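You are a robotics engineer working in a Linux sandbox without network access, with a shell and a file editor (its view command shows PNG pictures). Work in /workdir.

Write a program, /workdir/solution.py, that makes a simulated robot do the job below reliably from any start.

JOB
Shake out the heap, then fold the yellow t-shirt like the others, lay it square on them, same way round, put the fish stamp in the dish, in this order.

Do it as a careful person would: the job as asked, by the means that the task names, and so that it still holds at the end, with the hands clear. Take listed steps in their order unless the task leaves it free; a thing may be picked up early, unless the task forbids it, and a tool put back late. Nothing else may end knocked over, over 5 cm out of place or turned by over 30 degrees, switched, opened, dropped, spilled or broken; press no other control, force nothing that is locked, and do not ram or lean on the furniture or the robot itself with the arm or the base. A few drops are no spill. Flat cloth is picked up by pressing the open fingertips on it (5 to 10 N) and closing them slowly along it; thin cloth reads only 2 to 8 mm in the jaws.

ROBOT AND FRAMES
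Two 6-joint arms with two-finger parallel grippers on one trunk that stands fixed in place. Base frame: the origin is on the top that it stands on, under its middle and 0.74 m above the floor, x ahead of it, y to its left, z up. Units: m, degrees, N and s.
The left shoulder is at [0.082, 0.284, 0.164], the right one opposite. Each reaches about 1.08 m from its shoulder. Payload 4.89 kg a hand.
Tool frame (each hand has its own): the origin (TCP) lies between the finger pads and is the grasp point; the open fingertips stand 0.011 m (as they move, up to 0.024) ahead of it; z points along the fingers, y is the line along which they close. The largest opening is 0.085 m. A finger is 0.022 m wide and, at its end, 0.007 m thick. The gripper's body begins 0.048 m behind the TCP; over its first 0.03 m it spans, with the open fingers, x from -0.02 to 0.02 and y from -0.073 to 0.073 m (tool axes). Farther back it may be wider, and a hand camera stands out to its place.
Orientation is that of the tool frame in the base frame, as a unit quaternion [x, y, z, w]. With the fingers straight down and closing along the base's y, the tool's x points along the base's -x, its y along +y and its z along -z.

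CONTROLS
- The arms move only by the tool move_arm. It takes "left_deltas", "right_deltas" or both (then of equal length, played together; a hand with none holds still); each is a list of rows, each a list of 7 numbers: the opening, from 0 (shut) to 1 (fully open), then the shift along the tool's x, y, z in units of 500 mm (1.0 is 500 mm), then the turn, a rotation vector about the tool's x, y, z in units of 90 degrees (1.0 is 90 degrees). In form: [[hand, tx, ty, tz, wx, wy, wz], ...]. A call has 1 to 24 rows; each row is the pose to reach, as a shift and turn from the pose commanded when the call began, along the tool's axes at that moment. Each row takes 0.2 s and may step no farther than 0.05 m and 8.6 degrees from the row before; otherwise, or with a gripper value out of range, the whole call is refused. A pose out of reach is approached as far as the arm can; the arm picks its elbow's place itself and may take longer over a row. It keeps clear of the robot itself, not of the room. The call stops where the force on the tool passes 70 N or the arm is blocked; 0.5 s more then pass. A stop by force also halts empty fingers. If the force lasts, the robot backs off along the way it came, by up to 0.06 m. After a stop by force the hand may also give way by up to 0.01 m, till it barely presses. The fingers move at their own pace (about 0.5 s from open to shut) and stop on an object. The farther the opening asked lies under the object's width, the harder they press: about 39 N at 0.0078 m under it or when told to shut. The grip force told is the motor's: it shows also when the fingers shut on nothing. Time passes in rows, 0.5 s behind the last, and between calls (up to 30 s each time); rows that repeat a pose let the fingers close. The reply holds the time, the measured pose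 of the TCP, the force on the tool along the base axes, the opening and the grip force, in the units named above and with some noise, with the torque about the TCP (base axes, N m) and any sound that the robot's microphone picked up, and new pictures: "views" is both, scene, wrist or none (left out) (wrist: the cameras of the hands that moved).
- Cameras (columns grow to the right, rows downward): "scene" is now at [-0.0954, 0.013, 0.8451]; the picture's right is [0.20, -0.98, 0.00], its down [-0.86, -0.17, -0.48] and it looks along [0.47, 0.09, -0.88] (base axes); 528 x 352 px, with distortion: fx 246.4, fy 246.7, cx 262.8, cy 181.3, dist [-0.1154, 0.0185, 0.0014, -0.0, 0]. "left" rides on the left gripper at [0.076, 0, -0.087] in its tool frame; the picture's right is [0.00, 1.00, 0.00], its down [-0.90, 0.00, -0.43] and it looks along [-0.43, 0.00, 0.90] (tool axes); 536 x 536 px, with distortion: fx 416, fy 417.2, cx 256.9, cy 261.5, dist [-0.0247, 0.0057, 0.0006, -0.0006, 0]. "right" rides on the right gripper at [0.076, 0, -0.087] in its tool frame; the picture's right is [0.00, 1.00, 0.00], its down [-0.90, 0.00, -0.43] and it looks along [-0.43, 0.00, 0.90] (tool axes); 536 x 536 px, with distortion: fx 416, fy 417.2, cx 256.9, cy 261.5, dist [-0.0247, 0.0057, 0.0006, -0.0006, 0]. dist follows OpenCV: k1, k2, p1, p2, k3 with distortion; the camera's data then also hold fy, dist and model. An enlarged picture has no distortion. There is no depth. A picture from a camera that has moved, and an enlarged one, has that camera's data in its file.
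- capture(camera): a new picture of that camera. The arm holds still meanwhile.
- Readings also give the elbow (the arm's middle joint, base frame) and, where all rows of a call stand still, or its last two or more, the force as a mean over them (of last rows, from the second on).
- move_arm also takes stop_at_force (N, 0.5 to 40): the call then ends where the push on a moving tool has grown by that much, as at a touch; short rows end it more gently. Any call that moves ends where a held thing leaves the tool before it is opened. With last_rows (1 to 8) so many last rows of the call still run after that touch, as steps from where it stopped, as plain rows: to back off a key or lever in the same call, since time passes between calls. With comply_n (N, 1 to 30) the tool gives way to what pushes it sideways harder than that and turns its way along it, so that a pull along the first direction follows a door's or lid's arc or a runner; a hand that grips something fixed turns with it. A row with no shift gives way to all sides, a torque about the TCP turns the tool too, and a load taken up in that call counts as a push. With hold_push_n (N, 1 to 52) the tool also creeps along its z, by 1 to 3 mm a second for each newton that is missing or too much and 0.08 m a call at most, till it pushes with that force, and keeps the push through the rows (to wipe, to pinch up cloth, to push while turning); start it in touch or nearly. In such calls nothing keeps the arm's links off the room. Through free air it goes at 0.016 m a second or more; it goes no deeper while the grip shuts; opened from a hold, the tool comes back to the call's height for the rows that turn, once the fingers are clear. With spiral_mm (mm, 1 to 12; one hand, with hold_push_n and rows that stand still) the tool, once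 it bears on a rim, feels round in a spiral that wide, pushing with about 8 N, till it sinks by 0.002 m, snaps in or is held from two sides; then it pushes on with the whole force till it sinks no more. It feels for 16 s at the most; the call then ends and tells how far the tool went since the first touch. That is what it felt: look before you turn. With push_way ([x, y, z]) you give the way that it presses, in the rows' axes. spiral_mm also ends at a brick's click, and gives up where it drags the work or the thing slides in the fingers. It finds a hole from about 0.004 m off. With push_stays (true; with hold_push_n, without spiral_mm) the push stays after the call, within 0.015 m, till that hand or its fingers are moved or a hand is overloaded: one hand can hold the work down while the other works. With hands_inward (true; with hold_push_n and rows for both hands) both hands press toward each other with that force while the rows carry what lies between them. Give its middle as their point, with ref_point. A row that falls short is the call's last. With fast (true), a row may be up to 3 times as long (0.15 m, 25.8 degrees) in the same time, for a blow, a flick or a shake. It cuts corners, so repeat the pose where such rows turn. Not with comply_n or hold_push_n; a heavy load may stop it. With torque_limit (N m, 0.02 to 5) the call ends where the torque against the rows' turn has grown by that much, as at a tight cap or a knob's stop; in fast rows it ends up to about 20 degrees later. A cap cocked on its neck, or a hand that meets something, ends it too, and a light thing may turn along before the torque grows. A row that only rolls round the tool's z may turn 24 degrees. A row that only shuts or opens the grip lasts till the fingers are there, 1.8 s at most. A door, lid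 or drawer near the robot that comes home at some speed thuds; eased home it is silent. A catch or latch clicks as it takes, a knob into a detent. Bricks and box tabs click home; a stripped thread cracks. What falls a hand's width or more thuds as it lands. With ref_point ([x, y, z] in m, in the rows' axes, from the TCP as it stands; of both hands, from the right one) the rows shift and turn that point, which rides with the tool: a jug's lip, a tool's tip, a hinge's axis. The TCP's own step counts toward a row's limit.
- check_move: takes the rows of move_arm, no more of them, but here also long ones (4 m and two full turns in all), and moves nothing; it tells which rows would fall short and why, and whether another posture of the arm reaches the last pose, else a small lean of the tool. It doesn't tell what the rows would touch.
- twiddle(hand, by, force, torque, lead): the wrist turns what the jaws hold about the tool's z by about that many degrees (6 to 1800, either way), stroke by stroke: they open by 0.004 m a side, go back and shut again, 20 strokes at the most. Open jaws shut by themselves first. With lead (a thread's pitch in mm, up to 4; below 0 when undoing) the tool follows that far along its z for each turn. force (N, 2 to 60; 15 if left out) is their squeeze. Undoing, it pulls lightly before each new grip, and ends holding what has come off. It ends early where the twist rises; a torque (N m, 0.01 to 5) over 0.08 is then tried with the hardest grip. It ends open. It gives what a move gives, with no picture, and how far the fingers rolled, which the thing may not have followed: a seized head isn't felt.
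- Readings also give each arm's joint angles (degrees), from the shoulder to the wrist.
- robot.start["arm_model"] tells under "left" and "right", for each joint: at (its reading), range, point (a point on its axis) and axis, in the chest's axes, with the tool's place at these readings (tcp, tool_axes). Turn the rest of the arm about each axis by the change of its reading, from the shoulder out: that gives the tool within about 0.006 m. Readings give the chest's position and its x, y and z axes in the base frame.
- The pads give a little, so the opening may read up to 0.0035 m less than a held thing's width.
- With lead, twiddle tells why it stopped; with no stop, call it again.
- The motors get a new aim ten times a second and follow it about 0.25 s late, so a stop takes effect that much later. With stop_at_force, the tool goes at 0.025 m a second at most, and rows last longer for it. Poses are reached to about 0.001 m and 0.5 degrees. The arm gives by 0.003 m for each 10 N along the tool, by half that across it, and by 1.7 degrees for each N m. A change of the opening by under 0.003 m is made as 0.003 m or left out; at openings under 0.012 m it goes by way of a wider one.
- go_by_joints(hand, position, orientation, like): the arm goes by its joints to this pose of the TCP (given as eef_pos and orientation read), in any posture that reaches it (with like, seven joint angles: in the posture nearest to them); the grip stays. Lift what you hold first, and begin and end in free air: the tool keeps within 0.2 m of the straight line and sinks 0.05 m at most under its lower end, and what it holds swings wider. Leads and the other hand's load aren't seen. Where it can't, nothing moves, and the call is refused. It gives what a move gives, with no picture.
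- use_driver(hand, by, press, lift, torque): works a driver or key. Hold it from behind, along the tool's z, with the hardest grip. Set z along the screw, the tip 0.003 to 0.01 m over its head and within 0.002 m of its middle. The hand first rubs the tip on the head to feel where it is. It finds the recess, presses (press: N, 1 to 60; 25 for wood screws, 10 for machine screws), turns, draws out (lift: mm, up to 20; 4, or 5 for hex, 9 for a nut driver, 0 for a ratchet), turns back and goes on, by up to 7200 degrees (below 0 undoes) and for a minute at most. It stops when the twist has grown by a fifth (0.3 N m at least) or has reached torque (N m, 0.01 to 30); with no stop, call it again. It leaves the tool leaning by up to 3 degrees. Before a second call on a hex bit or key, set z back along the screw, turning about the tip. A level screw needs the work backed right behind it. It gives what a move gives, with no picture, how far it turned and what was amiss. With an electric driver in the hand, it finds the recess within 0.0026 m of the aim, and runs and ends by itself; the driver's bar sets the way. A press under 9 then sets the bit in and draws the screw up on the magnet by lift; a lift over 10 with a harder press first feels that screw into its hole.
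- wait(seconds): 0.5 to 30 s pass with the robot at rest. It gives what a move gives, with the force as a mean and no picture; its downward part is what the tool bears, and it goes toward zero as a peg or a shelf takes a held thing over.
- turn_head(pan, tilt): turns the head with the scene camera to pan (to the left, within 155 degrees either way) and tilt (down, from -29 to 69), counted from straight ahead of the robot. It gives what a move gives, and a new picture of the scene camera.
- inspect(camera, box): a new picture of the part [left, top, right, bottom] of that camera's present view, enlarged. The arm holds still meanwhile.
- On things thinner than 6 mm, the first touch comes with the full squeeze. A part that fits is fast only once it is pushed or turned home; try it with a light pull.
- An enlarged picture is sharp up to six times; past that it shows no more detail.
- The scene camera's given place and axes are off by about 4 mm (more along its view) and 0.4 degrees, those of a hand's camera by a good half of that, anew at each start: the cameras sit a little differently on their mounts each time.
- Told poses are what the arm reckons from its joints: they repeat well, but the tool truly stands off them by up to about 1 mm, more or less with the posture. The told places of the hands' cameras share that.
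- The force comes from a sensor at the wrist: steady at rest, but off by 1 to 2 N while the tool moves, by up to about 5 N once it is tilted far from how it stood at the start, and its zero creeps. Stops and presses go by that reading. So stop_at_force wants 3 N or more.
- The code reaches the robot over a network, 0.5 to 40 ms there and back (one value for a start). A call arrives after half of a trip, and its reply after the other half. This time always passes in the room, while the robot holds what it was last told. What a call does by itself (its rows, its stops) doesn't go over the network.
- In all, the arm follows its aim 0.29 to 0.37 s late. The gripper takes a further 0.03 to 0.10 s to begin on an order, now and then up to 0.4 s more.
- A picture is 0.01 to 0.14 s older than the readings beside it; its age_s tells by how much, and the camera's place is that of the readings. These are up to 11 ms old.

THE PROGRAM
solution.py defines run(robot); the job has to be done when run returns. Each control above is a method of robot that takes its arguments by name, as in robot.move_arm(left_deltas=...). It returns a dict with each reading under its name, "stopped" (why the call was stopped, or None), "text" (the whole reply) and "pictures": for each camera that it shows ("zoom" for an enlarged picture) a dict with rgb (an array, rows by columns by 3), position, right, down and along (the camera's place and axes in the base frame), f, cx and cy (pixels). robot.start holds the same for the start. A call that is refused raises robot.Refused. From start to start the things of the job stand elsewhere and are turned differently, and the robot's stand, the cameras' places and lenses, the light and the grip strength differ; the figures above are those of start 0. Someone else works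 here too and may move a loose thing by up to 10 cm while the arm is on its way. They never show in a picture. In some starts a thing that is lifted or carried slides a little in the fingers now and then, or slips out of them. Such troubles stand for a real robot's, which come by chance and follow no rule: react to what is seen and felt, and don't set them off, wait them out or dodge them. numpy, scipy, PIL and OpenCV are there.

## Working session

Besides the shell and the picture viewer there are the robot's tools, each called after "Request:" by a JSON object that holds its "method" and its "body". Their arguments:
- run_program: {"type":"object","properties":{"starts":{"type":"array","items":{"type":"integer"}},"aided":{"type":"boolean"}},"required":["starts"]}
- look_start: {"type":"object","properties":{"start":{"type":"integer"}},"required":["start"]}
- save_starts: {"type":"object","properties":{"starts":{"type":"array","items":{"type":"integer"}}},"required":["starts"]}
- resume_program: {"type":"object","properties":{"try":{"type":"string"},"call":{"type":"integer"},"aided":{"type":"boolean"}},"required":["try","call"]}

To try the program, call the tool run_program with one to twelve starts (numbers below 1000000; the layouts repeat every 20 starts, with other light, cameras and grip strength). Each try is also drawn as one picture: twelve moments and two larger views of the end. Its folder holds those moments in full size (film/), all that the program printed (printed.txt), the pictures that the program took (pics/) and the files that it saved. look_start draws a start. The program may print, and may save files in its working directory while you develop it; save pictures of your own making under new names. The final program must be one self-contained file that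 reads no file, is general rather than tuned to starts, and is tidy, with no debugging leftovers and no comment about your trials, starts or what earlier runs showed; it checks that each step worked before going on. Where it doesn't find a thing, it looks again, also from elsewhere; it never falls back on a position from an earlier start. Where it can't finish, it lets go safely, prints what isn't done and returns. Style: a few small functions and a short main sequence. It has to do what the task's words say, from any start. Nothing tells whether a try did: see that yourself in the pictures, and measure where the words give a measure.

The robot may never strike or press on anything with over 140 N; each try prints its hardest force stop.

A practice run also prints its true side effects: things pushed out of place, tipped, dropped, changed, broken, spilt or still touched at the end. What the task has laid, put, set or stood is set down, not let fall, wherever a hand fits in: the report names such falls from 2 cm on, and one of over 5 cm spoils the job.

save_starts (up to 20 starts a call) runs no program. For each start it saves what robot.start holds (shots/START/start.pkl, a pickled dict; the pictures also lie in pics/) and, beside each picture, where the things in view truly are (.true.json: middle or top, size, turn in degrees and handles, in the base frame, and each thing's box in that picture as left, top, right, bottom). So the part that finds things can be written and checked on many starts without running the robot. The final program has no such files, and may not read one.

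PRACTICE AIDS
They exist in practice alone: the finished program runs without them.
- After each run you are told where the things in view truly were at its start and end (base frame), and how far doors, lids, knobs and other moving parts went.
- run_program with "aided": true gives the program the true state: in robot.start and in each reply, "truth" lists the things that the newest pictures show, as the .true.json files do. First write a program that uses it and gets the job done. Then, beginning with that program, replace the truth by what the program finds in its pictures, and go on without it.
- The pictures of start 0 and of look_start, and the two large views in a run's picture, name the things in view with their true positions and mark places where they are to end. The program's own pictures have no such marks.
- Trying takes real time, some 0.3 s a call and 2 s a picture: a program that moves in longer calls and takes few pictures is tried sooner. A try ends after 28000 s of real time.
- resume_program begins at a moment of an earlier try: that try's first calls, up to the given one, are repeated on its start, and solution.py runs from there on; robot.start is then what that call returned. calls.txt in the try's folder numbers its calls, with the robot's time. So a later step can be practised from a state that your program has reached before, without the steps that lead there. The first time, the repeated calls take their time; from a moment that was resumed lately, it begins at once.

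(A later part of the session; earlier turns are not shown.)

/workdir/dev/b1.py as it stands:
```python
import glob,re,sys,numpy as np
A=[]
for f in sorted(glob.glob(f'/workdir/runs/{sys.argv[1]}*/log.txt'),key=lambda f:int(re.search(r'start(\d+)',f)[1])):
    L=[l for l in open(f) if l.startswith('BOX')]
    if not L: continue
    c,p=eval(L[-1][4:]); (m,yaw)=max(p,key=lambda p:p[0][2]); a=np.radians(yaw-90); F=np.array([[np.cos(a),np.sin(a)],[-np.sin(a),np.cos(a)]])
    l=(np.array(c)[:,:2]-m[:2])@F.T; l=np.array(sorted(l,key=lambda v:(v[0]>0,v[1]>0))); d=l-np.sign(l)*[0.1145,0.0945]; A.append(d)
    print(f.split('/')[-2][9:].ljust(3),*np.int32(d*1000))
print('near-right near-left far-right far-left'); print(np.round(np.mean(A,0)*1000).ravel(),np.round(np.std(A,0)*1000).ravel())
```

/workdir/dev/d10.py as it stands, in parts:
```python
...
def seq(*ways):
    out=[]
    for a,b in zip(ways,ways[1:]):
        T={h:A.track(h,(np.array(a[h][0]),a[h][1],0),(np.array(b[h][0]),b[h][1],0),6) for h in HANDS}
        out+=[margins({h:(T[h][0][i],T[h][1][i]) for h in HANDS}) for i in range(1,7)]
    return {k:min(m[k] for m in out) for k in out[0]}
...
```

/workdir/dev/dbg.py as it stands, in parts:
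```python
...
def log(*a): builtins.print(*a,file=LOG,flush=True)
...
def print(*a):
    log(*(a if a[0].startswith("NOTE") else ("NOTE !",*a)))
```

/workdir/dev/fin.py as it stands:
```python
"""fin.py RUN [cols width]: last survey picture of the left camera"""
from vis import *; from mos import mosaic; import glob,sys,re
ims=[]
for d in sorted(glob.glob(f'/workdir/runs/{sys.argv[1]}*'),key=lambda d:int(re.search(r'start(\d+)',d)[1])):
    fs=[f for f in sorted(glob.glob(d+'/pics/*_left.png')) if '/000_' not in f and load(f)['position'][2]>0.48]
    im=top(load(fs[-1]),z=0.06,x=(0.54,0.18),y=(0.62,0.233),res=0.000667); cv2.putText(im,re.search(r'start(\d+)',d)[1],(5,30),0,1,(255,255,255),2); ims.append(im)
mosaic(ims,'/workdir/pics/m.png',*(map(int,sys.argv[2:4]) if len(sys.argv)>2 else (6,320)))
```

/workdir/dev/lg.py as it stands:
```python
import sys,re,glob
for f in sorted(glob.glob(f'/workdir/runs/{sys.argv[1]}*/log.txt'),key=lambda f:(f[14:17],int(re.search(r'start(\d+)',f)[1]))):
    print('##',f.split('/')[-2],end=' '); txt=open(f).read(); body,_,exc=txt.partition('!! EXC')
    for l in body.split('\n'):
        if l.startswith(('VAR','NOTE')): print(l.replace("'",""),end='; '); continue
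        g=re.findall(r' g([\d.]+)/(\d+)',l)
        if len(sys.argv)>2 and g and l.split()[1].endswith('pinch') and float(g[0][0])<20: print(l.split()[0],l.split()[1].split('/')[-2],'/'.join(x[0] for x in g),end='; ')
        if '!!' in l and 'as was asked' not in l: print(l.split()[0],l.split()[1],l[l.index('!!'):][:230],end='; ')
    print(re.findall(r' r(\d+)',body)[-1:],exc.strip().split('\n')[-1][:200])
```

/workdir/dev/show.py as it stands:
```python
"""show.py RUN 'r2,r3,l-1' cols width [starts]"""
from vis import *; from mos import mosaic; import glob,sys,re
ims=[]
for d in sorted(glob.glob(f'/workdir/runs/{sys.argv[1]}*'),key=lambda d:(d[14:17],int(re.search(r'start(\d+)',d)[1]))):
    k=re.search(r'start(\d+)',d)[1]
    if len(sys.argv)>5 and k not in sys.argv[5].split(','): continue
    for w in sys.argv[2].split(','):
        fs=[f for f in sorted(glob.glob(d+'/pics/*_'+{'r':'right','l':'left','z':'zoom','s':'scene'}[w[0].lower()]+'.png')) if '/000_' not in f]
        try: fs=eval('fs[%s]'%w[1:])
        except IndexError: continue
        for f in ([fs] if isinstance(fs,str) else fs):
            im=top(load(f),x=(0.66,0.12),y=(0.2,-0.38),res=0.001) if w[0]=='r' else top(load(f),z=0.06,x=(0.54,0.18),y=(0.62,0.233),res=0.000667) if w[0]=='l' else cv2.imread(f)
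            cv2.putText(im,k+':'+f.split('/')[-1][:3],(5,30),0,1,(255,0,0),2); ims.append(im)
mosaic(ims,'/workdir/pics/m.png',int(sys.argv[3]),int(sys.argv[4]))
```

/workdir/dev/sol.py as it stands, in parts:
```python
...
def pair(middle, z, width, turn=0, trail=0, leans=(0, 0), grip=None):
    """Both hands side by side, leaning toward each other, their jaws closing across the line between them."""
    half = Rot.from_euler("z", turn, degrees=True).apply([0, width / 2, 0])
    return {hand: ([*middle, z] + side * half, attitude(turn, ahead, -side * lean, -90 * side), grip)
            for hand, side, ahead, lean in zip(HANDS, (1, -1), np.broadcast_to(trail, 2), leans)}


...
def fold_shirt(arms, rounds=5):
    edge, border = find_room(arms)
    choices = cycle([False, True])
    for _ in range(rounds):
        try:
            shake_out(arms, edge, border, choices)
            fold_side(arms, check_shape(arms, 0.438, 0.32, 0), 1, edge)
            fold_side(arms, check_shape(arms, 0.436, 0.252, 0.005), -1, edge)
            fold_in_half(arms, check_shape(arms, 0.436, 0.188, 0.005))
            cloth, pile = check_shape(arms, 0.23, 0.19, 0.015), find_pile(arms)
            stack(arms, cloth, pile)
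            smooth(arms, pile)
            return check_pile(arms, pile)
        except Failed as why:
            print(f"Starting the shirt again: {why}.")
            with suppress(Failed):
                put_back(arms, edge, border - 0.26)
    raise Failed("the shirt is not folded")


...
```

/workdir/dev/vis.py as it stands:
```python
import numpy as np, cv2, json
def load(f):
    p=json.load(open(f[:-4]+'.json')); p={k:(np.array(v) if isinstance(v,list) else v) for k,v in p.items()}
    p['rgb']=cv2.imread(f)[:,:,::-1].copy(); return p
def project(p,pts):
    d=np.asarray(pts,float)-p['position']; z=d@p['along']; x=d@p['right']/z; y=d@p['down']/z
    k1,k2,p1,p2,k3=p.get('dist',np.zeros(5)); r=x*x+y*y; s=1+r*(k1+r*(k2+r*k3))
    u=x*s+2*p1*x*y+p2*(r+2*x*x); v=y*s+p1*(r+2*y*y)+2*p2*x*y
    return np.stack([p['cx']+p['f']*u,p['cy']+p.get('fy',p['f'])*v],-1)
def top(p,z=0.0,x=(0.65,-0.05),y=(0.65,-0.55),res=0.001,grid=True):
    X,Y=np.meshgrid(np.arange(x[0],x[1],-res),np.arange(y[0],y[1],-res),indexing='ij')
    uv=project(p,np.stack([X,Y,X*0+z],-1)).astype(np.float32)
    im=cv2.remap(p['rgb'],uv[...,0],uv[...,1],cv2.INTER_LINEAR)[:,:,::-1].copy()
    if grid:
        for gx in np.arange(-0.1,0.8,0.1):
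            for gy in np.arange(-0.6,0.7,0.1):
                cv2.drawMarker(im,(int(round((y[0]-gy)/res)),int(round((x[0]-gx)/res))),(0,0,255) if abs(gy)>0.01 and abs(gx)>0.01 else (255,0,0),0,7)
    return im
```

Request:
{"method": "run_program", "body": {"starts": [0,1,2,3,4,5,6,7,8,9,10,11], "aided": true}}

```text
start 0: the program ran to its end; ended at 445 s after 164 calls; force stops 0; side effects: none; picture: runs/031_start0/film.png
truly, at the start (base frame, m): yellow t-shirt middle [0.433, -0.096, 0.032], its own corners (two of the hem, then the upper outer ends) [[0.354, -0.1, 0.001], [0.426, -0.091, 0.001], [0.482, -0.194, 0.001], [0.378, -0.019, 0.001]], the middle of its top edge [0.517, -0.118, 0.005], 21% lying open; fish stamp middle [0.276, 0.21, 0.023], turned 90.0 degrees; dish top [0.416, 0.21, 0.013], turned 90.0 degrees; folded yellow t-shirt middle [0.371, 0.415, 0.04], turned 91.0 degrees; folded yellow t-shirt middle [0.361, 0.411, 0.019], turned 89.0 degrees; dish middle [0.416, 0.21, 0.017], turned 90.0 degrees; shirt board middle [0.366, 0.345, 0.005], turned 90.0 degrees
truly, at the end (base frame, m): yellow t-shirt middle [0.385, 0.41, 0.062], its own corners (two of the hem, then the upper outer ends) [[0.283, 0.376, 0.063], [0.285, 0.445, 0.067], [0.399, 0.432, 0.056], [0.396, 0.375, 0.063]], the middle of its top edge [0.279, 0.413, 0.057], 27% lying open; fish stamp middle [0.276, 0.21, 0.023], turned 90.0 degrees; dish top [0.416, 0.21, 0.013], turned 90.0 degrees; folded yellow t-shirt middle [0.371, 0.415, 0.04], turned 91.0 degrees; folded yellow t-shirt middle [0.361, 0.411, 0.019], turned 89.0 degrees; shirt board middle [0.366, 0.345, 0.005], turned 90.0 degrees; dish middle [0.416, 0.21, 0.017], turned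 90.0 degrees

start 1: the program ran to its end; ended at 394 s after 147 calls; force stops 0; side effects: none; picture: runs/031_start1/film.png
truly, at the start (base frame, m): yellow t-shirt middle [0.433, -0.096, 0.032], its own corners (two of the hem, then the upper outer ends) [[0.354, -0.1, 0.001], [0.426, -0.091, 0.001], [0.482, -0.194, 0.001], [0.378, -0.019, 0.001]], the middle of its top edge [0.517, -0.118, 0.005], 21% lying open; fish stamp middle [0.272, 0.213, 0.023], turned 94.0 degrees; dish top [0.412, 0.222, 0.013], turned 94.0 degrees; dish middle [0.412, 0.222, 0.017], turned 94.0 degrees; folded yellow t-shirt middle [0.353, 0.423, 0.04], turned 95.0 degrees; shirt board middle [0.353, 0.354, 0.005], turned 94.0 degrees; folded yellow t-shirt middle [0.341, 0.416, 0.019], turned 93.0 degrees
truly, at the end (base frame, m): yellow t-shirt middle [0.37, 0.427, 0.063], its own corners (two of the hem, then the upper outer ends) [[0.295, 0.392, 0.059], [0.273, 0.453, 0.064], [0.36, 0.458, 0.068], [0.382, 0.439, 0.066]], the middle of its top edge [0.256, 0.416, 0.052], 29% lying open; fish stamp middle [0.272, 0.213, 0.023], turned 94.0 degrees; dish top [0.412, 0.222, 0.013], turned 94.0 degrees; folded yellow t-shirt middle [0.353, 0.423, 0.04], turned 95.0 degrees; folded yellow t-shirt middle [0.341, 0.416, 0.019], turned 93.0 degrees; shirt board middle [0.353, 0.354, 0.005], turned 94.0 degrees; dish middle [0.412, 0.222, 0.017], turned 94.0 degrees

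start 2: the program ran to its end; ended at 371 s after 134 calls; force stops 0; side effects: none; picture: runs/031_start2/film.png
truly, at the start (base frame, m): yellow t-shirt middle [0.427, -0.114, 0.032], its own corners (two of the hem, then the upper outer ends) [[0.506, -0.11, 0.001], [0.434, -0.119, 0.001], [0.378, -0.016, 0.001], [0.482, -0.191, 0.001]], the middle of its top edge [0.343, -0.092, 0.005], 20% lying open; fish stamp middle [0.265, 0.221, 0.023], turned 96.0 degrees; dish top [0.404, 0.235, 0.013], turned 96.0 degrees; dish middle [0.404, 0.235, 0.017], turned 96.0 degrees; shirt board middle [0.341, 0.364, 0.005], turned 96.0 degrees
truly, at the end (base frame, m): yellow t-shirt middle [0.358, 0.437, 0.063], its own corners (two of the hem, then the upper outer ends) [[0.276, 0.397, 0.06], [0.254, 0.467, 0.058], [0.337, 0.434, 0.059], [0.39, 0.421, 0.055]], the middle of its top edge [0.248, 0.427, 0.052], 29% lying open; fish stamp middle [0.265, 0.221, 0.023], turned 96.0 degrees; dish top [0.404, 0.235, 0.013], turned 96.0 degrees; folded yellow t-shirt middle [0.339, 0.434, 0.04], turned 97.0 degrees; folded yellow t-shirt middle [0.327, 0.425, 0.019], turned 94.0 degrees; shirt board middle [0.341, 0.364, 0.005], turned 96.0 degrees; dish middle [0.404, 0.235, 0.017], turned 96.0 degrees

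start 3: the program ran to its end; ended at 635 s after 218 calls; force stops 0; side effects: none; picture: runs/031_start3/film.png
truly, at the start (base frame, m): yellow t-shirt middle [0.427, -0.114, 0.032], its own corners (two of the hem, then the upper outer ends) [[0.506, -0.11, 0.001], [0.434, -0.119, 0.001], [0.378, -0.016, 0.001], [0.482, -0.191, 0.001]], the middle of its top edge [0.343, -0.092, 0.005], 20% lying open; fish stamp middle [0.211, 0.265, 0.023], turned 72.0 degrees; dish top [0.344, 0.221, 0.013], turned 72.0 degrees; dish middle [0.344, 0.221, 0.017], turned 72.0 degrees; folded yellow t-shirt middle [0.365, 0.43, 0.04], turned 73.0 degrees; shirt board middle [0.339, 0.365, 0.005], turned 72.0 degrees; folded yellow t-shirt middle [0.356, 0.428, 0.019], turned 70.0 degrees
truly, at the end (base frame, m): yellow t-shirt middle [0.384, 0.426, 0.062], its own corners (two of the hem, then the upper outer ends) [[0.283, 0.423, 0.06], [0.3, 0.49, 0.06], [0.347, 0.48, 0.06], [0.369, 0.465, 0.062]], the middle of its top edge [0.28, 0.454, 0.055], 28% lying open; fish stamp middle [0.211, 0.265, 0.023], turned 72.0 degrees; dish top [0.344, 0.221, 0.013], turned 72.0 degrees; folded yellow t-shirt middle [0.365, 0.43, 0.04], turned 73.0 degrees; folded yellow t-shirt middle [0.356, 0.428, 0.019], turned 70.0 degrees; shirt board middle [0.339, 0.365, 0.005], turned 72.0 degrees; dish middle [0.344, 0.221, 0.017], turned 72.0 degrees

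start 4: the program ran to its end; ended at 419 s after 159 calls; force stops 0; side effects: none; picture: runs/031_start4/film.png
truly, at the start (base frame, m): yellow t-shirt middle [0.433, -0.096, 0.032], its own corners (two of the hem, then the upper outer ends) [[0.354, -0.1, 0.001], [0.426, -0.091, 0.001], [0.482, -0.194, 0.001], [0.378, -0.019, 0.001]], the middle of its top edge [0.517, -0.118, 0.005], 21% lying open; fish stamp middle [0.25, 0.221, 0.023], turned 88.0 degrees; dish top [0.39, 0.215, 0.013], turned 88.0 degrees; folded yellow t-shirt middle [0.353, 0.422, 0.04], turned 89.0 degrees; folded yellow t-shirt middle [0.343, 0.42, 0.019], turned 86.0 degrees; shirt board middle [0.345, 0.352, 0.005], turned 88.0 degrees; dish middle [0.39, 0.215, 0.017], turned 88.0 degrees
truly, at the end (base frame, m): yellow t-shirt middle [0.374, 0.429, 0.062], its own corners (two of the hem, then the upper outer ends) [[0.275, 0.396, 0.059], [0.273, 0.472, 0.058], [0.328, 0.489, 0.06], [0.346, 0.438, 0.061]], the middle of its top edge [0.262, 0.435, 0.054], 29% lying open; fish stamp middle [0.25, 0.221, 0.023], turned 88.0 degrees; dish top [0.39, 0.215, 0.013], turned 88.0 degrees; folded yellow t-shirt middle [0.353, 0.422, 0.04], turned 89.0 degrees; folded yellow t-shirt middle [0.343, 0.42, 0.019], turned 86.0 degrees; shirt board middle [0.345, 0.352, 0.005], turned 88.0 degrees; dish middle [0.39, 0.215, 0.017], turned 88.0 degrees

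start 5: the program ran to its end; ended at 515 s after 180 calls; force stops 0; side effects: none; picture: runs/031_start5/film.png
truly, at the start (base frame, m): yellow t-shirt middle [0.433, -0.096, 0.032], its own corners (two of the hem, then the upper outer ends) [[0.354, -0.1, 0.001], [0.426, -0.091, 0.001], [0.482, -0.194, 0.001], [0.378, -0.019, 0.001]], the middle of its top edge [0.517, -0.118, 0.005], 21% lying open; fish stamp middle [0.272, 0.241, 0.023], turned 86.0 degrees; dish top [0.412, 0.231, 0.013], turned 86.0 degrees; folded yellow t-shirt middle [0.381, 0.438, 0.04], turned 87.0 degrees; folded yellow t-shirt middle [0.371, 0.438, 0.019], turned 85.0 degrees; shirt board middle [0.371, 0.369, 0.005], turned 86.0 degrees; dish middle [0.412, 0.231, 0.017], turned 86.0 degrees
truly, at the end (base frame, m): yellow t-shirt middle [0.395, 0.438, 0.063], its own corners (two of the hem, then the upper outer ends) [[0.304, 0.418, 0.056], [0.325, 0.458, 0.057], [0.34, 0.48, 0.068], [0.385, 0.472, 0.059]], the middle of its top edge [0.282, 0.453, 0.052], 27% lying open; fish stamp middle [0.272, 0.24, 0.023], turned 86.0 degrees; dish top [0.412, 0.231, 0.013], turned 86.0 degrees; folded yellow t-shirt middle [0.381, 0.438, 0.04], turned 87.0 degrees; folded yellow t-shirt middle [0.371, 0.438, 0.019], turned 85.0 degrees; shirt board middle [0.371, 0.369, 0.005], turned 86.0 degrees; dish middle [0.412, 0.231, 0.017], turned 86.0 degrees

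start 6: the program ran to its end; ended at 1268 s after 419 calls; force stops 2, the hardest at 70 N; side effects: none; picture: runs/031_start6/film.png
truly, at the start (base frame, m): yellow t-shirt middle [0.427, -0.114, 0.032], its own corners (two of the hem, then the upper outer ends) [[0.506, -0.11, 0.001], [0.434, -0.119, 0.001], [0.378, -0.016, 0.001], [0.482, -0.191, 0.001]], the middle of its top edge [0.343, -0.092, 0.005], 20% lying open; fish stamp middle [0.261, 0.236, 0.023], turned 83.0 degrees; dish top [0.4, 0.219, 0.013], turned 83.0 degrees; dish middle [0.4, 0.219, 0.017], turned 83.0 degrees; shirt board middle [0.367, 0.359, 0.005], turned 83.0 degrees; folded yellow t-shirt middle [0.381, 0.427, 0.04], turned 84.0 degrees
truly, at the end (base frame, m): yellow t-shirt middle [0.274, -0.044, 0.016], its own corners (two of the hem, then the upper outer ends) [[0.412, -0.136, 0.005], [0.253, -0.29, 0.002], [0.366, -0.032, 0.009], [0.341, 0.03, 0.004]], the middle of its top edge [0.247, 0.132, 0.032], 36% lying open; fish stamp middle [0.261, 0.236, 0.023], turned 83.0 degrees; dish top [0.4, 0.219, 0.013], turned 83.0 degrees; folded yellow t-shirt middle [0.381, 0.427, 0.04], turned 84.0 degrees; folded yellow t-shirt middle [0.371, 0.43, 0.019], turned 81.0 degrees; shirt board middle [0.367, 0.359, 0.005], turned 83.0 degrees; dish middle [0.4, 0.219, 0.017], turned 83.0 degrees

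start 7: the program ran to its end; ended at 411 s after 148 calls; force stops 0; side effects: none; picture: runs/031_start7/film.png
truly, at the start (base frame, m): yellow t-shirt middle [0.427, -0.114, 0.032], its own corners (two of the hem, then the upper outer ends) [[0.506, -0.11, 0.001], [0.434, -0.119, 0.001], [0.378, -0.016, 0.001], [0.482, -0.191, 0.001]], the middle of its top edge [0.343, -0.092, 0.005], 20% lying open; fish stamp middle [0.266, 0.211, 0.023], turned 95.0 degrees; dish top [0.405, 0.223, 0.013], turned 95.0 degrees; dish middle [0.405, 0.223, 0.017], turned 95.0 degrees; shirt board middle [0.344, 0.354, 0.005], turned 95.0 degrees
truly, at the end (base frame, m): yellow t-shirt middle [0.349, 0.422, 0.062], its own corners (two of the hem, then the upper outer ends) [[0.259, 0.388, 0.056], [0.235, 0.452, 0.055], [0.304, 0.455, 0.062], [0.34, 0.451, 0.057]], the middle of its top edge [0.244, 0.42, 0.056], 28% lying open; fish stamp middle [0.266, 0.211, 0.023], turned 95.0 degrees; dish top [0.405, 0.223, 0.013], turned 95.0 degrees; folded yellow t-shirt middle [0.343, 0.424, 0.04], turned 96.0 degrees; folded yellow t-shirt middle [0.331, 0.415, 0.019], turned 94.0 degrees; shirt board middle [0.344, 0.354, 0.005], turned 95.0 degrees; dish middle [0.405, 0.223, 0.017], turned 95.0 degrees

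start 8: the program ran to its end; ended at 236 s after 88 calls; force stops 0; side effects: none; picture: runs/031_start8/film.png
truly, at the start (base frame, m): yellow t-shirt middle [0.433, -0.096, 0.032], its own corners (two of the hem, then the upper outer ends) [[0.354, -0.1, 0.001], [0.426, -0.091, 0.001], [0.482, -0.194, 0.001], [0.378, -0.019, 0.001]], the middle of its top edge [0.517, -0.118, 0.005], 21% lying open; fish stamp middle [0.308, 0.229, 0.023], turned 89.0 degrees; dish top [0.448, 0.227, 0.013], turned 89.0 degrees; folded yellow t-shirt middle [0.406, 0.432, 0.04], turned 90.0 degrees; folded yellow t-shirt middle [0.396, 0.429, 0.019], turned 88.0 degrees; dish middle [0.448, 0.227, 0.017], turned 89.0 degrees; shirt board middle [0.4, 0.363, 0.005], turned 89.0 degrees
truly, at the end (base frame, m): yellow t-shirt middle [0.419, 0.431, 0.063], its own corners (two of the hem, then the upper outer ends) [[0.32, 0.406, 0.064], [0.321, 0.468, 0.061], [0.382, 0.488, 0.066], [0.425, 0.449, 0.059]], the middle of its top edge [0.311, 0.442, 0.055], 28% lying open; fish stamp middle [0.308, 0.229, 0.023], turned 89.0 degrees; dish top [0.448, 0.227, 0.013], turned 89.0 degrees; folded yellow t-shirt middle [0.406, 0.432, 0.04], turned 90.0 degrees; folded yellow t-shirt middle [0.396, 0.429, 0.019], turned 88.0 degrees; shirt board middle [0.4, 0.363, 0.005], turned 89.0 degrees; dish middle [0.448, 0.227, 0.017], turned 89.0 degrees

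start 9: the program ran to its end; ended at 316 s after 113 calls; force stops 0; side effects: st tee is still touched; picture: runs/031_start9/film.png
truly, at the start (base frame, m): yellow t-shirt middle [0.427, -0.114, 0.032], its own corners (two of the hem, then the upper outer ends) [[0.506, -0.11, 0.001], [0.434, -0.119, 0.001], [0.378, -0.016, 0.001], [0.482, -0.191, 0.001]], the middle of its top edge [0.343, -0.092, 0.005], 20% lying open; fish stamp middle [0.265, 0.252, 0.023], turned 82.0 degrees; dish top [0.404, 0.232, 0.013], turned 82.0 degrees; dish middle [0.404, 0.232, 0.017], turned 82.0 degrees; shirt board middle [0.373, 0.373, 0.005], turned 82.0 degrees; folded yellow t-shirt middle [0.388, 0.441, 0.04], turned 83.0 degrees; folded yellow t-shirt middle [0.378, 0.445, 0.019], turned 81.0 degrees
truly, at the end (base frame, m): yellow t-shirt middle [0.285, -0.318, 0.214], its own corners (two of the hem, then the upper outer ends) [[0.336, -0.305, 0.065], [0.239, -0.293, 0.002], [0.255, -0.342, 0.085], [0.313, -0.373, 0.333]], the middle of its top edge [0.225, -0.331, 0.345], 11% lying open; fish stamp middle [0.265, 0.252, 0.023], turned 82.0 degrees; dish top [0.404, 0.232, 0.013], turned 82.0 degrees

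start 10: the program ran to its end; ended at 578 s after 197 calls; force stops 0; side effects: none; picture: runs/031_start10/film.png
truly, at the start (base frame, m): yellow t-shirt middle [0.433, -0.096, 0.032], its own corners (two of the hem, then the upper outer ends) [[0.354, -0.1, 0.001], [0.426, -0.091, 0.001], [0.482, -0.194, 0.001], [0.378, -0.019, 0.001]], the middle of its top edge [0.517, -0.118, 0.005], 21% lying open; fish stamp middle [0.267, 0.206, 0.023], turned 91.0 degrees; dish top [0.407, 0.209, 0.013], turned 91.0 degrees; dish middle [0.407, 0.209, 0.017], turned 91.0 degrees; folded yellow t-shirt middle [0.358, 0.413, 0.04], turned 93.0 degrees; shirt board middle [0.354, 0.343, 0.005], turned 91.0 degrees; folded yellow t-shirt middle [0.347, 0.408, 0.019], turned 90.0 degrees
truly, at the end (base frame, m): yellow t-shirt middle [0.378, 0.407, 0.062], its own corners (two of the hem, then the upper outer ends) [[0.272, 0.383, 0.06], [0.278, 0.445, 0.062], [0.34, 0.449, 0.06], [0.369, 0.467, 0.06]], the middle of its top edge [0.268, 0.413, 0.059], 26% lying open; fish stamp middle [0.267, 0.206, 0.023], turned 91.0 degrees; dish top [0.407, 0.209, 0.013], turned 91.0 degrees; folded yellow t-shirt middle [0.358, 0.413, 0.04], turned 93.0 degrees; folded yellow t-shirt middle [0.347, 0.408, 0.019], turned 90.0 degrees; shirt board middle [0.354, 0.343, 0.005], turned 91.0 degrees; dish middle [0.407, 0.209, 0.017], turned 91.0 degrees

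start 11: the program ran to its end; ended at 1010 s after 361 calls; force stops 0; side effects: none; picture: runs/031_start11/film.png
truly, at the start (base frame, m): yellow t-shirt middle [0.433, -0.096, 0.032], its own corners (two of the hem, then the upper outer ends) [[0.354, -0.1, 0.001], [0.426, -0.091, 0.001], [0.482, -0.194, 0.001], [0.378, -0.019, 0.001]], the middle of its top edge [0.517, -0.118, 0.005], 21% lying open; fish stamp middle [0.265, 0.202, 0.023], turned 93.0 degrees; dish top [0.405, 0.209, 0.013], turned 93.0 degrees; dish middle [0.405, 0.209, 0.017], turned 93.0 degrees; folded yellow t-shirt middle [0.35, 0.411, 0.04], turned 94.0 degrees; shirt board middle [0.348, 0.342, 0.005], turned 93.0 degrees; folded yellow t-shirt middle [0.338, 0.405, 0.019], turned 92.0 degrees
truly, at the end (base frame, m): yellow t-shirt middle [0.367, 0.406, 0.063], its own corners (two of the hem, then the upper outer ends) [[0.28, 0.385, 0.061], [0.273, 0.451, 0.065], [0.356, 0.43, 0.062], [0.317, 0.379, 0.059]], the middle of its top edge [0.259, 0.398, 0.052], 27% lying open; fish stamp middle [0.265, 0.202, 0.023], turned 93.0 degrees; dish top [0.405, 0.209, 0.013], turned 93.0 degrees; folded yellow t-shirt middle [0.35, 0.411, 0.04], turned 94.0 degrees; folded yellow t-shirt middle [0.338, 0.405, 0.019], turned 91.0 degrees; shirt board middle [0.348, 0.342, 0.005], turned 93.0 degrees; dish middle [0.405, 0.209, 0.017], turned 93.0 degrees
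```

```bash
cd /workdir; python3 dev/lg.py 031 | sed 's/NOTE //g; s/Starting the shirt again//g' | cut -c1-1200; python3 dev/b1.py 031; for s in 0 1 2 3 4 5 6 7 8 9 10 11; do echo -n "$s:$(grep -c spread/shake runs/031_start$s/log.txt) "; done; python3 dev/fin.py 031
```

```text
## 031_start0 VAR 0 {}; FORCED check_hold 1 lay_flat; ! : forced.; [442 316 312 409]; [437 260 254 314]; [437 192 184 195]; [220 192 194 196]; pull [ 9 -6]; pull [-2 -4]; off [10 -4  0  4]; ['4031'] 
## 031_start1 VAR 1 {}; FORCED check_shape 1 None; [440 324 324 410]; ! : the shirt does not lie straight.; ! : a hand does not hold the shirt.; [441 316 316 414]; [443 248 248 325]; [442 192 184 199]; [230 194 198 199]; pull [20  7]; pull [0 9]; off [10 -2  4 10]; ['3880'] 
## 031_start2 VAR 2 {}; [436 312 306 484]; FORCED check_shape 2 None; [434 254 250 327]; ! : the shirt does not lie straight.; [439 310 306 465]; [433 256 254 339]; [434 190 184 194]; [223 188 192 194]; pull [8 4]; pull [-4  4]; off [5 2 8 9]; ['3492'] 
## 031_start3 VAR 3 {}; [441 316 310 468]; [440 258 258 332]; FORCED check_shape 3 None; [436 192 188 196]; ! : the shirt does not lie straight.; [433 308 308 404]; [432 250 246 307]; [434 183 173 196]; [229 196 189 199]; 125 stack/pinch !! None ['left hand out of reach, approached as far as the arm can: row 24 (row 24: joint 3 at its end (1 is at the shoulder); short by 0.012 m and 3.0 degrees)']; ! : a pose was out of reach.; 126 put_back/let_go !! None ['left hand out of reach, approached as far as the arm can: row 3 (row 3: joint 3 at its end (1 is at the shoulder); short by 0.008 m and 0.0 degrees)']; [439 316 308 480]; [432 262 256 346]; [435 194 190 195]; [223 188 194 195]; pull [14  3]; pull [0 1]; off [11  0  7  5]; ['4817'] 
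## 031_start4 VAR 4 {}; [436 318 316 405]; [435 250 244 288]; [434 184 176 184]; FORCED check_shape 4 None; [218 176 186 186]; ! : the shirt does not lie straight.; [437 312 306 440]; [435 258 254 307]; [433 196 190 198]; [220 196 198 202]; pull [17 11]; pull [ 2 11]; off [10  0  7 12]; ['4090'] 
## 031_start5 VAR 5 {}; [440 324 324 392]; [439 246 234 284]; [440 178 168 190]; [225 186 180 188]; pull [13  5]; pull [-3  6]; FORCED check_pile 1 None; ! : the shirt does not lie square on the pile.; [439 320 318 478]; [439 250 242 334]; [438 188 176 193]; [227 186 192 194]; pull [13  8]; pull [-3  7]; off [ 6 -4  0  3]; ['4492'] 
## 031_start6 VAR 6 {}; FORCED shake 2 None; ! : a hand does not hold the shirt.; 90 shake_out/spread/take/pinch !! stopped in row 9 (left hand): the force on the tool passed its limit at 70 N (the readings are from after the stop); the commanded pose is now the measured one ['stopped in row 9 (left hand): the force on the tool passed its li; 116 shake_out/spread !! stopped in row 11 (left hand): the held thing left the tool; the commanded pose is now the measured one ['stopped in row 11 (left hand): the held thing left the tool; the commanded pose is now the measured one']; ! : a hand does not hold the shirt.; ! : the hem does not show.; ! : the hem does not show.; 348 shake_out/spread/take/pinch !! stopped in row 7 (left hand): the force on the tool passed its limit at 70 N (the readings are from after the stop); the commanded pose is now the measured one ['stopped in row 7 (left hand): the force on the tool passed its li; ! : the hem does not show.; ! Stopped because the shirt is not folded: the shirt is not folded onto the pile and the stamp is not in the dish.; ['9266'] 
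## 031_start7 VAR 7 {}; FORCED shake 2 None; ! : a hand does not hold the shirt.; [444 316 312 465]; [439 252 250 320]; [436 186 180 188]; [218 183 193 195]; pull [14  0]; pull [-2  0]; off [ 6 -3 -6  0]; ['3834'] 
## 031_start8 VAR 8 {}; FORCED shake 1 None; ! : a hand does not hold the shirt.; [442 320 318 428]; [435 256 250 332]; [437 188 184 189]; [223 182 192 192]; pull [ 7 -6]; pull [-4 -3]; off [ 6 -3  0 -6]; ['2679'] 
## 031_start9 VAR 9 {}; [438 314 312 437]; [435 254 252 295]; [438 188 180 199]; [217 194 190 197]; FORCED check_hold 1 stack; ! : forced.; 105 shake_out/lay_flat !! None ['right hand out of reach, approached as far as the arm can: row 20 (row 20: the arm would meet the other arm; short by 0.014 m and 3.0 degrees)']; ! : a pose was out of reach.; 106 put_back !! None ['left hand out of reach, approached as far as the arm can: row 2 (row 2: the arm would meet the other arm; short by 0.016 m and 4.0 degrees)']; 107 shake_out/find_cloth/find_cloth/surveys/stand_clear !! None ['left hand out of reach, approached as far as the arm can: row 1 (row 1: the arm would meet the other arm; short by 0.023 m and 6.0 degrees)', 'right hand out of reach, approached as far as the arm can: row 1 (row 1: the ; ! : a pose was out of reach.; 108 put_back !! None ['left hand out of reach, approached as far as the arm can: row 2 (row 2: the arm would meet the other arm; short by 0.023 m and 6.0 degrees)']; 109 shake_out/find_cloth/find_cloth/surveys/stand_clear !! None ['left hand out of reach, approached as far as the arm can: row 1 (row 1: the arm would meet the other arm; short by 0.026 m and 7.0 degr
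## 031_start10 VAR 10 {}; [440 320 322 448]; [440 260 252 347]; [435 192 180 204]; [225 198 192 198]; FORCED check_hold 1 stack; ! : a hand does not hold the shirt.; 84 shake_out/lay_flat !! None ['left hand out of reach, approached as far as the arm can: row 20 (row 20: the arm would meet the other arm; short by 0.009 m and 0.0 degrees)']; ! : a pose was out of reach.; 85 put_back !! None ['left hand out of reach, approached as far as the arm can: row 2 (row 2: the arm would meet the other arm; short by 0.012 m and 3.0 degrees)', 'right hand out of reach, approached as far as the arm can: row 2 (row 2: the ; ! : a pose was out of reach.; [440 318 316 474]; [442 254 250 339]; [439 178 176 181]; [223 170 178 183]; pull [ 11 -13]; pull [ -1 -11]; off [10 -8 13 -5]; ['4804'] 
## 031_start11 VAR 11 {}; [434 318 318 426]; [434 260 252 326]; [434 190 184 197]; [226 194 192 198]; pull [18 -7]; pull [-6  0]; FORCED check_pile 1 None; ! : the shirt does not lie square on the pile.; [424 292 292 309]; [424 257 257 272]; [429 214 162 248]; ! : the shirt does not lie straight.; [426 306 318 321]; [427 242 248 250]; [425 180 170 202]; [217 196 190 213]; pull [ -8 -28]; off [ 11 -25   0   6]; ! : the shirt does not lie square on the pile.; [437 312 306 415]; [438 252 250 310]; [435 188 184 190]; [226 180 188 189]; pull [ 4 -9]; pull [ 0 -7]; off [11 -4  5 -8]; ['7017'] 
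0   [21 -6] [23 -9] [-10 -10] [-7  0]
1   [33 10] [ 14 -10] [0 2] [-11   8]
2   [33  8] [20 -9] [3 2] [0 2]
3   [30 -3] [35 -3] [ 0 -4] [0 3]
4   [33  6] [35  7] [-4 -3] [0 2]
5   [24  7] [19 -6] [-17  -7] [-8 -2]
7   [13  4] [19  3] [-20  -6] [-20   0]
8   [24  4] [31 -3] [-11  -7] [-4 -8]
10  [18  4] [43 -3] [-16 -14] [  9 -28]
11  [24  1] [ 23 -18] [-7 -8] [ 2 -9]
near-right near-left far-right far-left
[26.  4. 27. -5. -9. -6. -4. -3.] [ 6.  5.  9.  7.  8.  5.  8. 10.]
0:8 1:4 2:4 3:8 4:6 5:4 6:32 7:6 8:2 9:4 10:6 11:12 
```

View /workdir/pics/m.png

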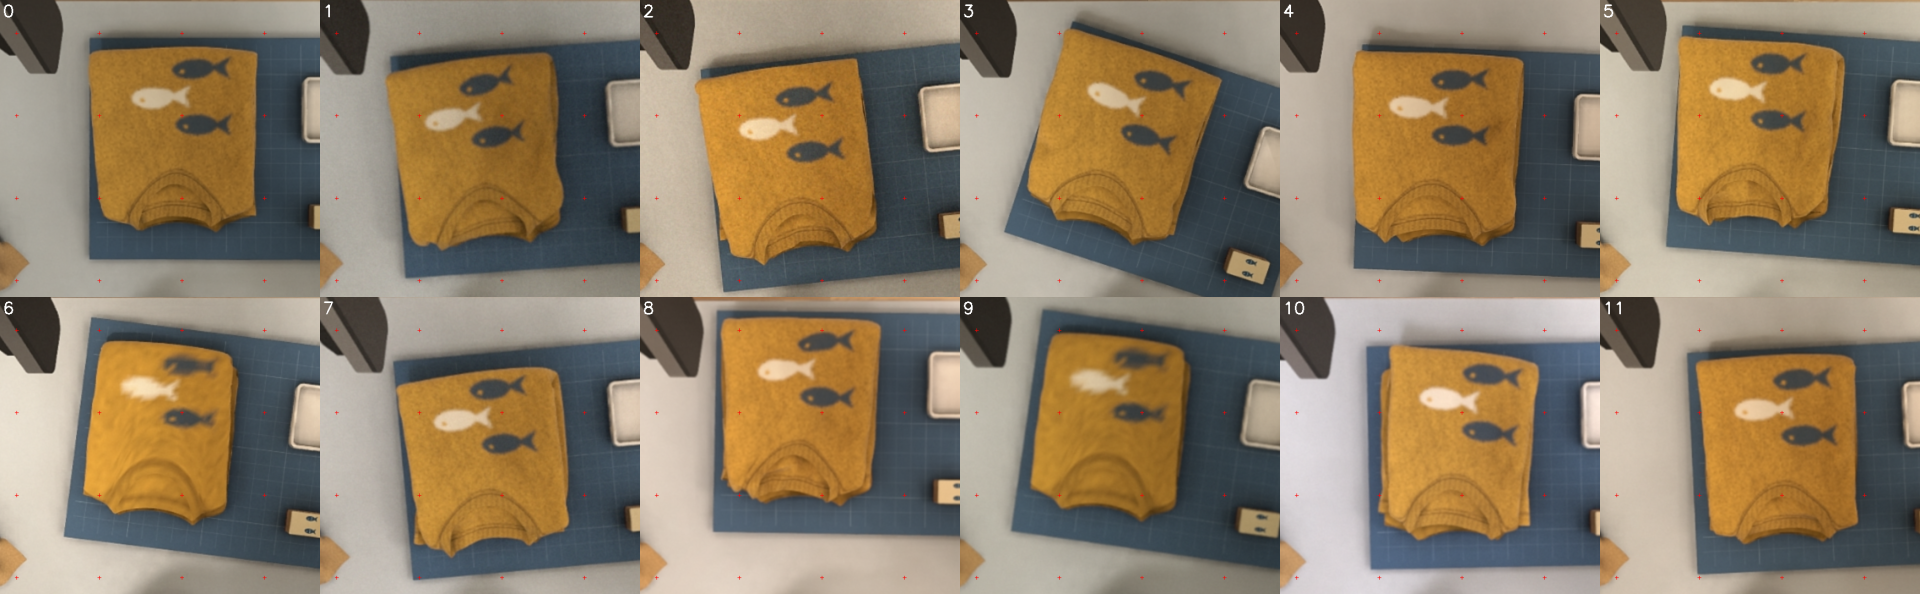

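```bash
cd /workdir; p(){ sed 's/ TRUE.*!!/ !!/; s/ TRUE.*//' runs/031_start$1/log.txt | awk -v a=$2 -v b=$3 '$1>=a && $1<=b' | grep -v "capture\|NOTE\|VAR\|BOX" | sed 's/shake_out\///; s/find_cloth\/find_cloth\/surveys\///' | cut -c1-150; echo; }; p 9 100 107; p 10 79 86; p 3 125 126; p 6 89 91; p 6 347 349; python3 dev/show.py 031 'r1:25' 8 240 6
```

```text
100 lay_flat/take/pinch  t280.5 r3368 |[0.209, 0.0246, 0.0266] F[0.4, 0.1, 1.8] g3.6/30 |[0.1688, -0.2095, 0.0287] F[1.4, 0.1, 5.3] g4.8/6
101 lay_flat  t283.8 r3404 |[0.4218, 0.0497, 0.4746] F[-0.2, 0.0, -0.4] g3.6/30 |[0.4221, -0.1896, 0.4745] F[0.2, 0.2, 0.0] g4.3/5
102 lay_flat/shake  t286.1 r3426 |[0.4222, 0.0491, 0.4739] F[-0.3, -0.4, 0.3] g3.6/30 |[0.422, -0.19, 0.4743] F[0.8, 0.0, -0.1] g4.3/4
103 lay_flat/print_faces_robot turn_head t287.1 r3435 |[0.4222, 0.0491, 0.4736] F[-0.3, -0.2, 0.3] g3.6/30 |[0.4221, -0.19, 0.4743] F[0.4, 0.1, 0.6] g
104 lay_flat/print_faces_robot inspect tNone r3437
105 lay_flat  t292.1 r3487 |[0.4701, -0.3447, 0.4527] F[-1.8, 0.3, -1.5] g3.6/30 |[0.237, -0.3255, 0.449] F[-0.9, 0.7, 0.9] g4.3/4 !! None ['right han
106 put_back  t293.2 r3497 |[0.4704, -0.3364, 0.4525] F[-2.4, 0.0, -1.1] g3.6/30 |[0.2506, -0.3176, 0.4501] F[-1.2, 0.5, 0.4] g4.3/4 !! None ['left ha
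107 stand_clear  t294.8 r3512 |[0.4693, -0.3314, 0.4525] F[-2.0, -0.3, -1.0] g2.9/0 |[0.2505, -0.3176, 0.4499] F[-1.6, 0.4, 0.8] g4.3/4 !! None ['left

79 lay_flat/take/pinch  t243.4 r2773 |[0.4318, -0.1415, 0.0265] F[-1.4, 2.2, 7.7] g2.2/21 |[0.2604, -0.3091, 0.0267] F[-4.4, 3.6, 25.6] g1.4/22
80 lay_flat  t246.7 r2819 |[0.4241, 0.0501, 0.4736] F[0.6, -0.1, -1.0] g2.2/22 |[0.4234, -0.1912, 0.4745] F[0.0, 0.3, -0.7] g1.1/22
81 lay_flat/shake  t248.9 r2839 |[0.4247, 0.0496, 0.4741] F[0.3, -0.4, -0.2] g2.2/22 |[0.4236, -0.1908, 0.4749] F[-0.1, 0.7, -0.2] g1.1/22
82 lay_flat/print_faces_robot turn_head t250.0 r2851 |[0.4248, 0.0496, 0.4738] F[0.1, -0.3, -0.4] g2.2/21 |[0.4236, -0.1908, 0.4748] F[-0.1, 0.9, -0.3
83 lay_flat/print_faces_robot inspect tNone r2852
84 lay_flat  t255.5 r2892 |[0.4739, -0.3347, 0.4528] F[-3.1, 2.9, -2.5] g2.2/22 |[0.2387, -0.3402, 0.4455] F[-0.6, 0.3, 1.2] g1.1/21 !! None ['left ha
85 put_back  t256.6 r2898 |[0.4727, -0.3248, 0.4535] F[-3.0, 2.7, -2.7] g2.2/22 |[0.2445, -0.3373, 0.4458] F[-1.0, -0.4, 1.8] g1.1/22 !! None ['left h
86 stand_clear  t262.1 r2926 |[0.3709, 0.3516, 0.4257] F[-0.1, 1.3, 0.5] g81.7/0 |[0.4187, -0.1124, 0.5033] F[-0.7, 0.0, 0.9] g82.4/0

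125 stack/pinch  t381.6 r3560 |[0.4624, -0.3017, 0.0877] F[-0.3, 0.5, 0.0] g58.1/0 |[0.3138, -0.3006, 0.0859] F[1.1, -0.5, -0.1] g55.5/0 !! None ['lef
126 put_back/let_go  t382.8 r3561 |[0.461, -0.3007, 0.0993] F[-0.7, 0.6, -1.1] g30.0/0 |[0.3149, -0.3007, 0.1058] F[0.3, -0.8, -0.8] g29.6/0 !! None [

89 spread/take/pinch  t263.9 r3064 |[0.186, 0.0643, 0.0431] F[0.0, -0.5, 0.2] g38.4/0 |[0.4904, -0.2264, 0.0448] F[0.0, 0.0, 0.0] g37.7/0
90 spread/take/pinch  t267.0 r3093 |[0.1867, 0.0639, 0.0247] F[-0.4, -0.1, 0.9] g3.6/41 |[0.4905, -0.2268, 0.0266] F[-0.1, 0.2, 1.7] g2.4/41 !! stoppe
91 spread  t270.3 r3129 |[0.5095, 0.11, 0.3844] F[-0.1, -0.2, -0.6] g3.6/40 |[0.5094, -0.2982, 0.384] F[0.4, -0.1, -0.6] g2.4/41

347 spread/take/pinch  t1020.3 r7508 |[0.2412, 0.1337, 0.0449] F[-0.5, -0.6, 0.8] g37.9/0 |[0.4676, -0.1431, 0.0433] F[0.6, 0.6, -0.1] g37.9/0
348 spread/take/pinch  t1027.7 r7549 |[0.2413, 0.1338, 0.0244] F[0.2, -0.7, 0.5] g20.0/1 |[0.4684, -0.1438, 0.0266] F[0.0, -0.2, 1.9] g19.2/0 !! stopp
349 spread/take/pinch  t1028.5 r7555 |[0.2422, 0.1329, 0.027] F[-1.2, -0.6, 0.1] g26.0/0 |[0.4672, -0.141, 0.0267] F[0.2, -0.8, 0.6] g25.2/0
```

View /workdir/pics/m.png

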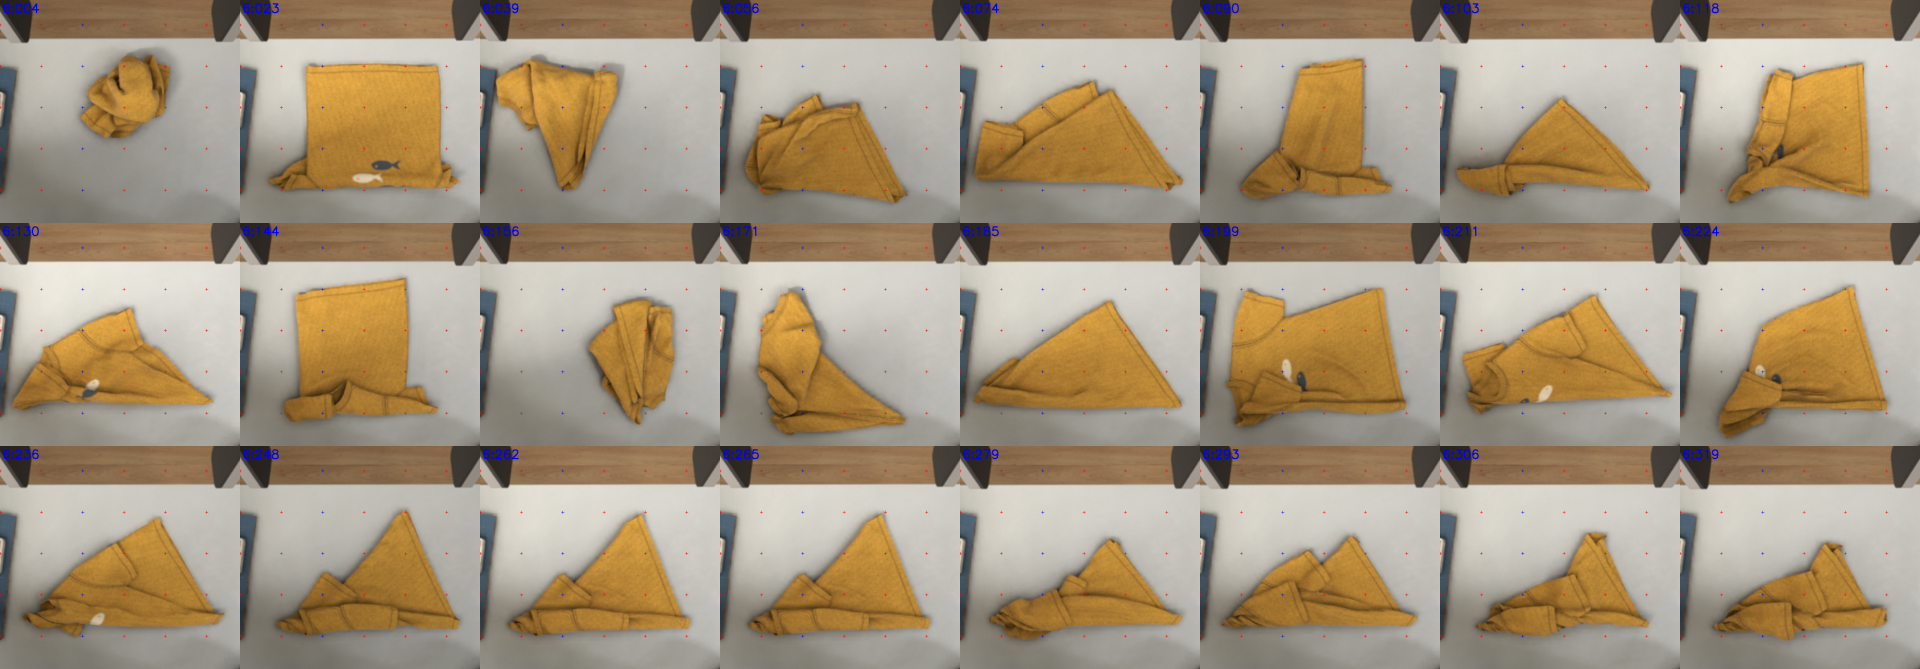

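```bash
cd /workdir/dev; cat > d12.py <<'EOF'
from d10 import *; import glob,re
W=[];S=[]
for f in sorted(glob.glob('/workdir/runs/02[5-8]*/log.txt')+glob.glob('/workdir/runs/03[01]*/log.txt')):
    L=[l for l in open(f) if '|' in l]
    for a,b in zip(L,L[1:]):
        if a.split()[1].endswith('pinch') and not b.split()[1].endswith('pinch'):
            p=np.array([eval(x) for x in re.findall(r'\|(\[.*?\])',a)])
            if 'lay_flat' in a: W.append((np.linalg.norm(p[0]-p[1]),f[14:17]=='031'))
            if 'stack' in a: S.append((*p[0][:2],f[14:17]=='031'))
W=np.array(W);S=np.array(S)
print('hem grip',np.sort(W[W[:,1]==0,0])[[0,1,2,3,4,30,-1]].round(3),np.sort(W[W[:,1]==1,0]).round(3))
r=np.hypot(S[:,0]+0.09-0.06,S[:,1]-0.42); print('stack r',np.sort(r[S[:,2]==0])[[0,30,-5,-4,-3,-2,-1]].round(3),np.sort(r[S[:,2]==1]).round(3)); print(S[S[:,2]==0].mean(0),S[S[:,2]==0].std(0))
f=lambda m:' '.join(f'{k} {v:.3f}' for k,v in m.items() if v<0.06 and k!='table')
for c in ((0.35,-0.29),(0.365,-0.3),(0.385,-0.305),(0.335,-0.305)):
  for tr,le in ((-8,(20,-8)),(-12,(20,-8)),((-16,-8),(20,-8)),((-16,-8),(16,-8)),((-12,-8),(17,-8))):
    P=lambda z:pair(c,z,0.148,-90,np.negative(tr) if 0 else tr,le); print(c,tr,le,f(seq(P(0.06),P(0))))
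for w in (0.24,0.26,0.275,0.29):
  for way in (1,-1):
    e=0.57;x=e-0.222;end=0.1
    along=lambda behind,z,trail:pair((x,end-behind),z,w,90*way,-way*trail*np.array([1,0.7])[::way],(-trail/4,0)[::way])
    print(w,way,f(seq(pair((e-0.13,-0.08),0.45,w,45*way,-25*way),along(0.32,0.45,50),along(0.46,0.435,60),along(0.4,0.375,60),along(0.22,0.185,45),along(0.065,0.038,25),along(0,0.006,8))))
EOF
python3 d12.py; grep -h "joints allow" ../runs/030*/log.txt | head -2
```

```text
hem grip [0.285 0.288 0.288 0.289 0.289 0.292 0.297] [0.238 0.24  0.266 0.276 0.281 0.282 0.283 0.284 0.288 0.288 0.289 0.289
 0.289 0.289 0.29  0.29  0.29  0.291 0.291 0.292 0.293 0.293 0.293 0.294
 0.296 0.298]
stack r [0.804 0.831 0.843 0.846 0.848 0.851 0.852] [0.806 0.81  0.812 0.816 0.82  0.82  0.828 0.834 0.835 0.835 0.836 0.838
 0.84  0.84  0.841 0.874]
[ 0.44654167 -0.25901333  0.        ] [0.00969744 0.01072154 0.        ]
(0.35, -0.29) -8 (20, -8) reach 0.031 arms 0.038
(0.35, -0.29) -12 (20, -8) reach 0.015 arms 0.039 own 0.056
(0.35, -0.29) (-16, -8) (20, -8) reach -0.002 arms 0.023
(0.35, -0.29) (-16, -8) (16, -8) reach 0.007 arms 0.008
(0.35, -0.29) (-12, -8) (17, -8) reach 0.022 arms 0.019
(0.365, -0.3) -8 (20, -8) reach 0.015 arms 0.048
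(0.365, -0.3) -12 (20, -8) reach -0.001 arms 0.050
(0.365, -0.3) (-16, -8) (20, -8) reach -0.018 arms 0.034
(0.365, -0.3) (-16, -8) (16, -8) reach -0.009 arms 0.019
(0.365, -0.3) (-12, -8) (17, -8) reach 0.006 arms 0.030
(0.385, -0.305) -8 (20, -8) reach 0.000
(0.385, -0.305) -12 (20, -8) reach -0.016
(0.385, -0.305) (-16, -8) (20, -8) reach -0.032 arms 0.050
(0.385, -0.305) (-16, -8) (16, -8) reach -0.023 arms 0.035
(0.385, -0.305) (-12, -8) (17, -8) reach -0.009 arms 0.046
(0.335, -0.305) -8 (20, -8) reach 0.026 arms 0.023 own 0.052
(0.335, -0.305) -12 (20, -8) reach 0.010 arms 0.025 own 0.047
(0.335, -0.305) (-16, -8) (20, -8) reach -0.007 arms 0.008 own 0.052
(0.335, -0.305) (-16, -8) (16, -8) reach 0.001 arms -0.006 own 0.052
(0.335, -0.305) (-12, -8) (17, -8) reach 0.016 arms 0.005 own 0.052
0.24 1 reach 0.054 arms 0.052 j6 0.027
0.24 -1 wall 0.057 arms 0.006 j6 0.031
0.26 1 reach 0.052 j6 0.026
0.26 -1 wall 0.050 reach 0.057 arms 0.026 j6 0.030
0.275 1 reach 0.051 j6 0.025
0.275 -1 wall 0.045 reach 0.054 arms 0.040 j6 0.029
0.29 1 reach 0.049 j6 0.025
0.29 -1 wall 0.041 reach 0.050 arms 0.055 j6 0.029
```

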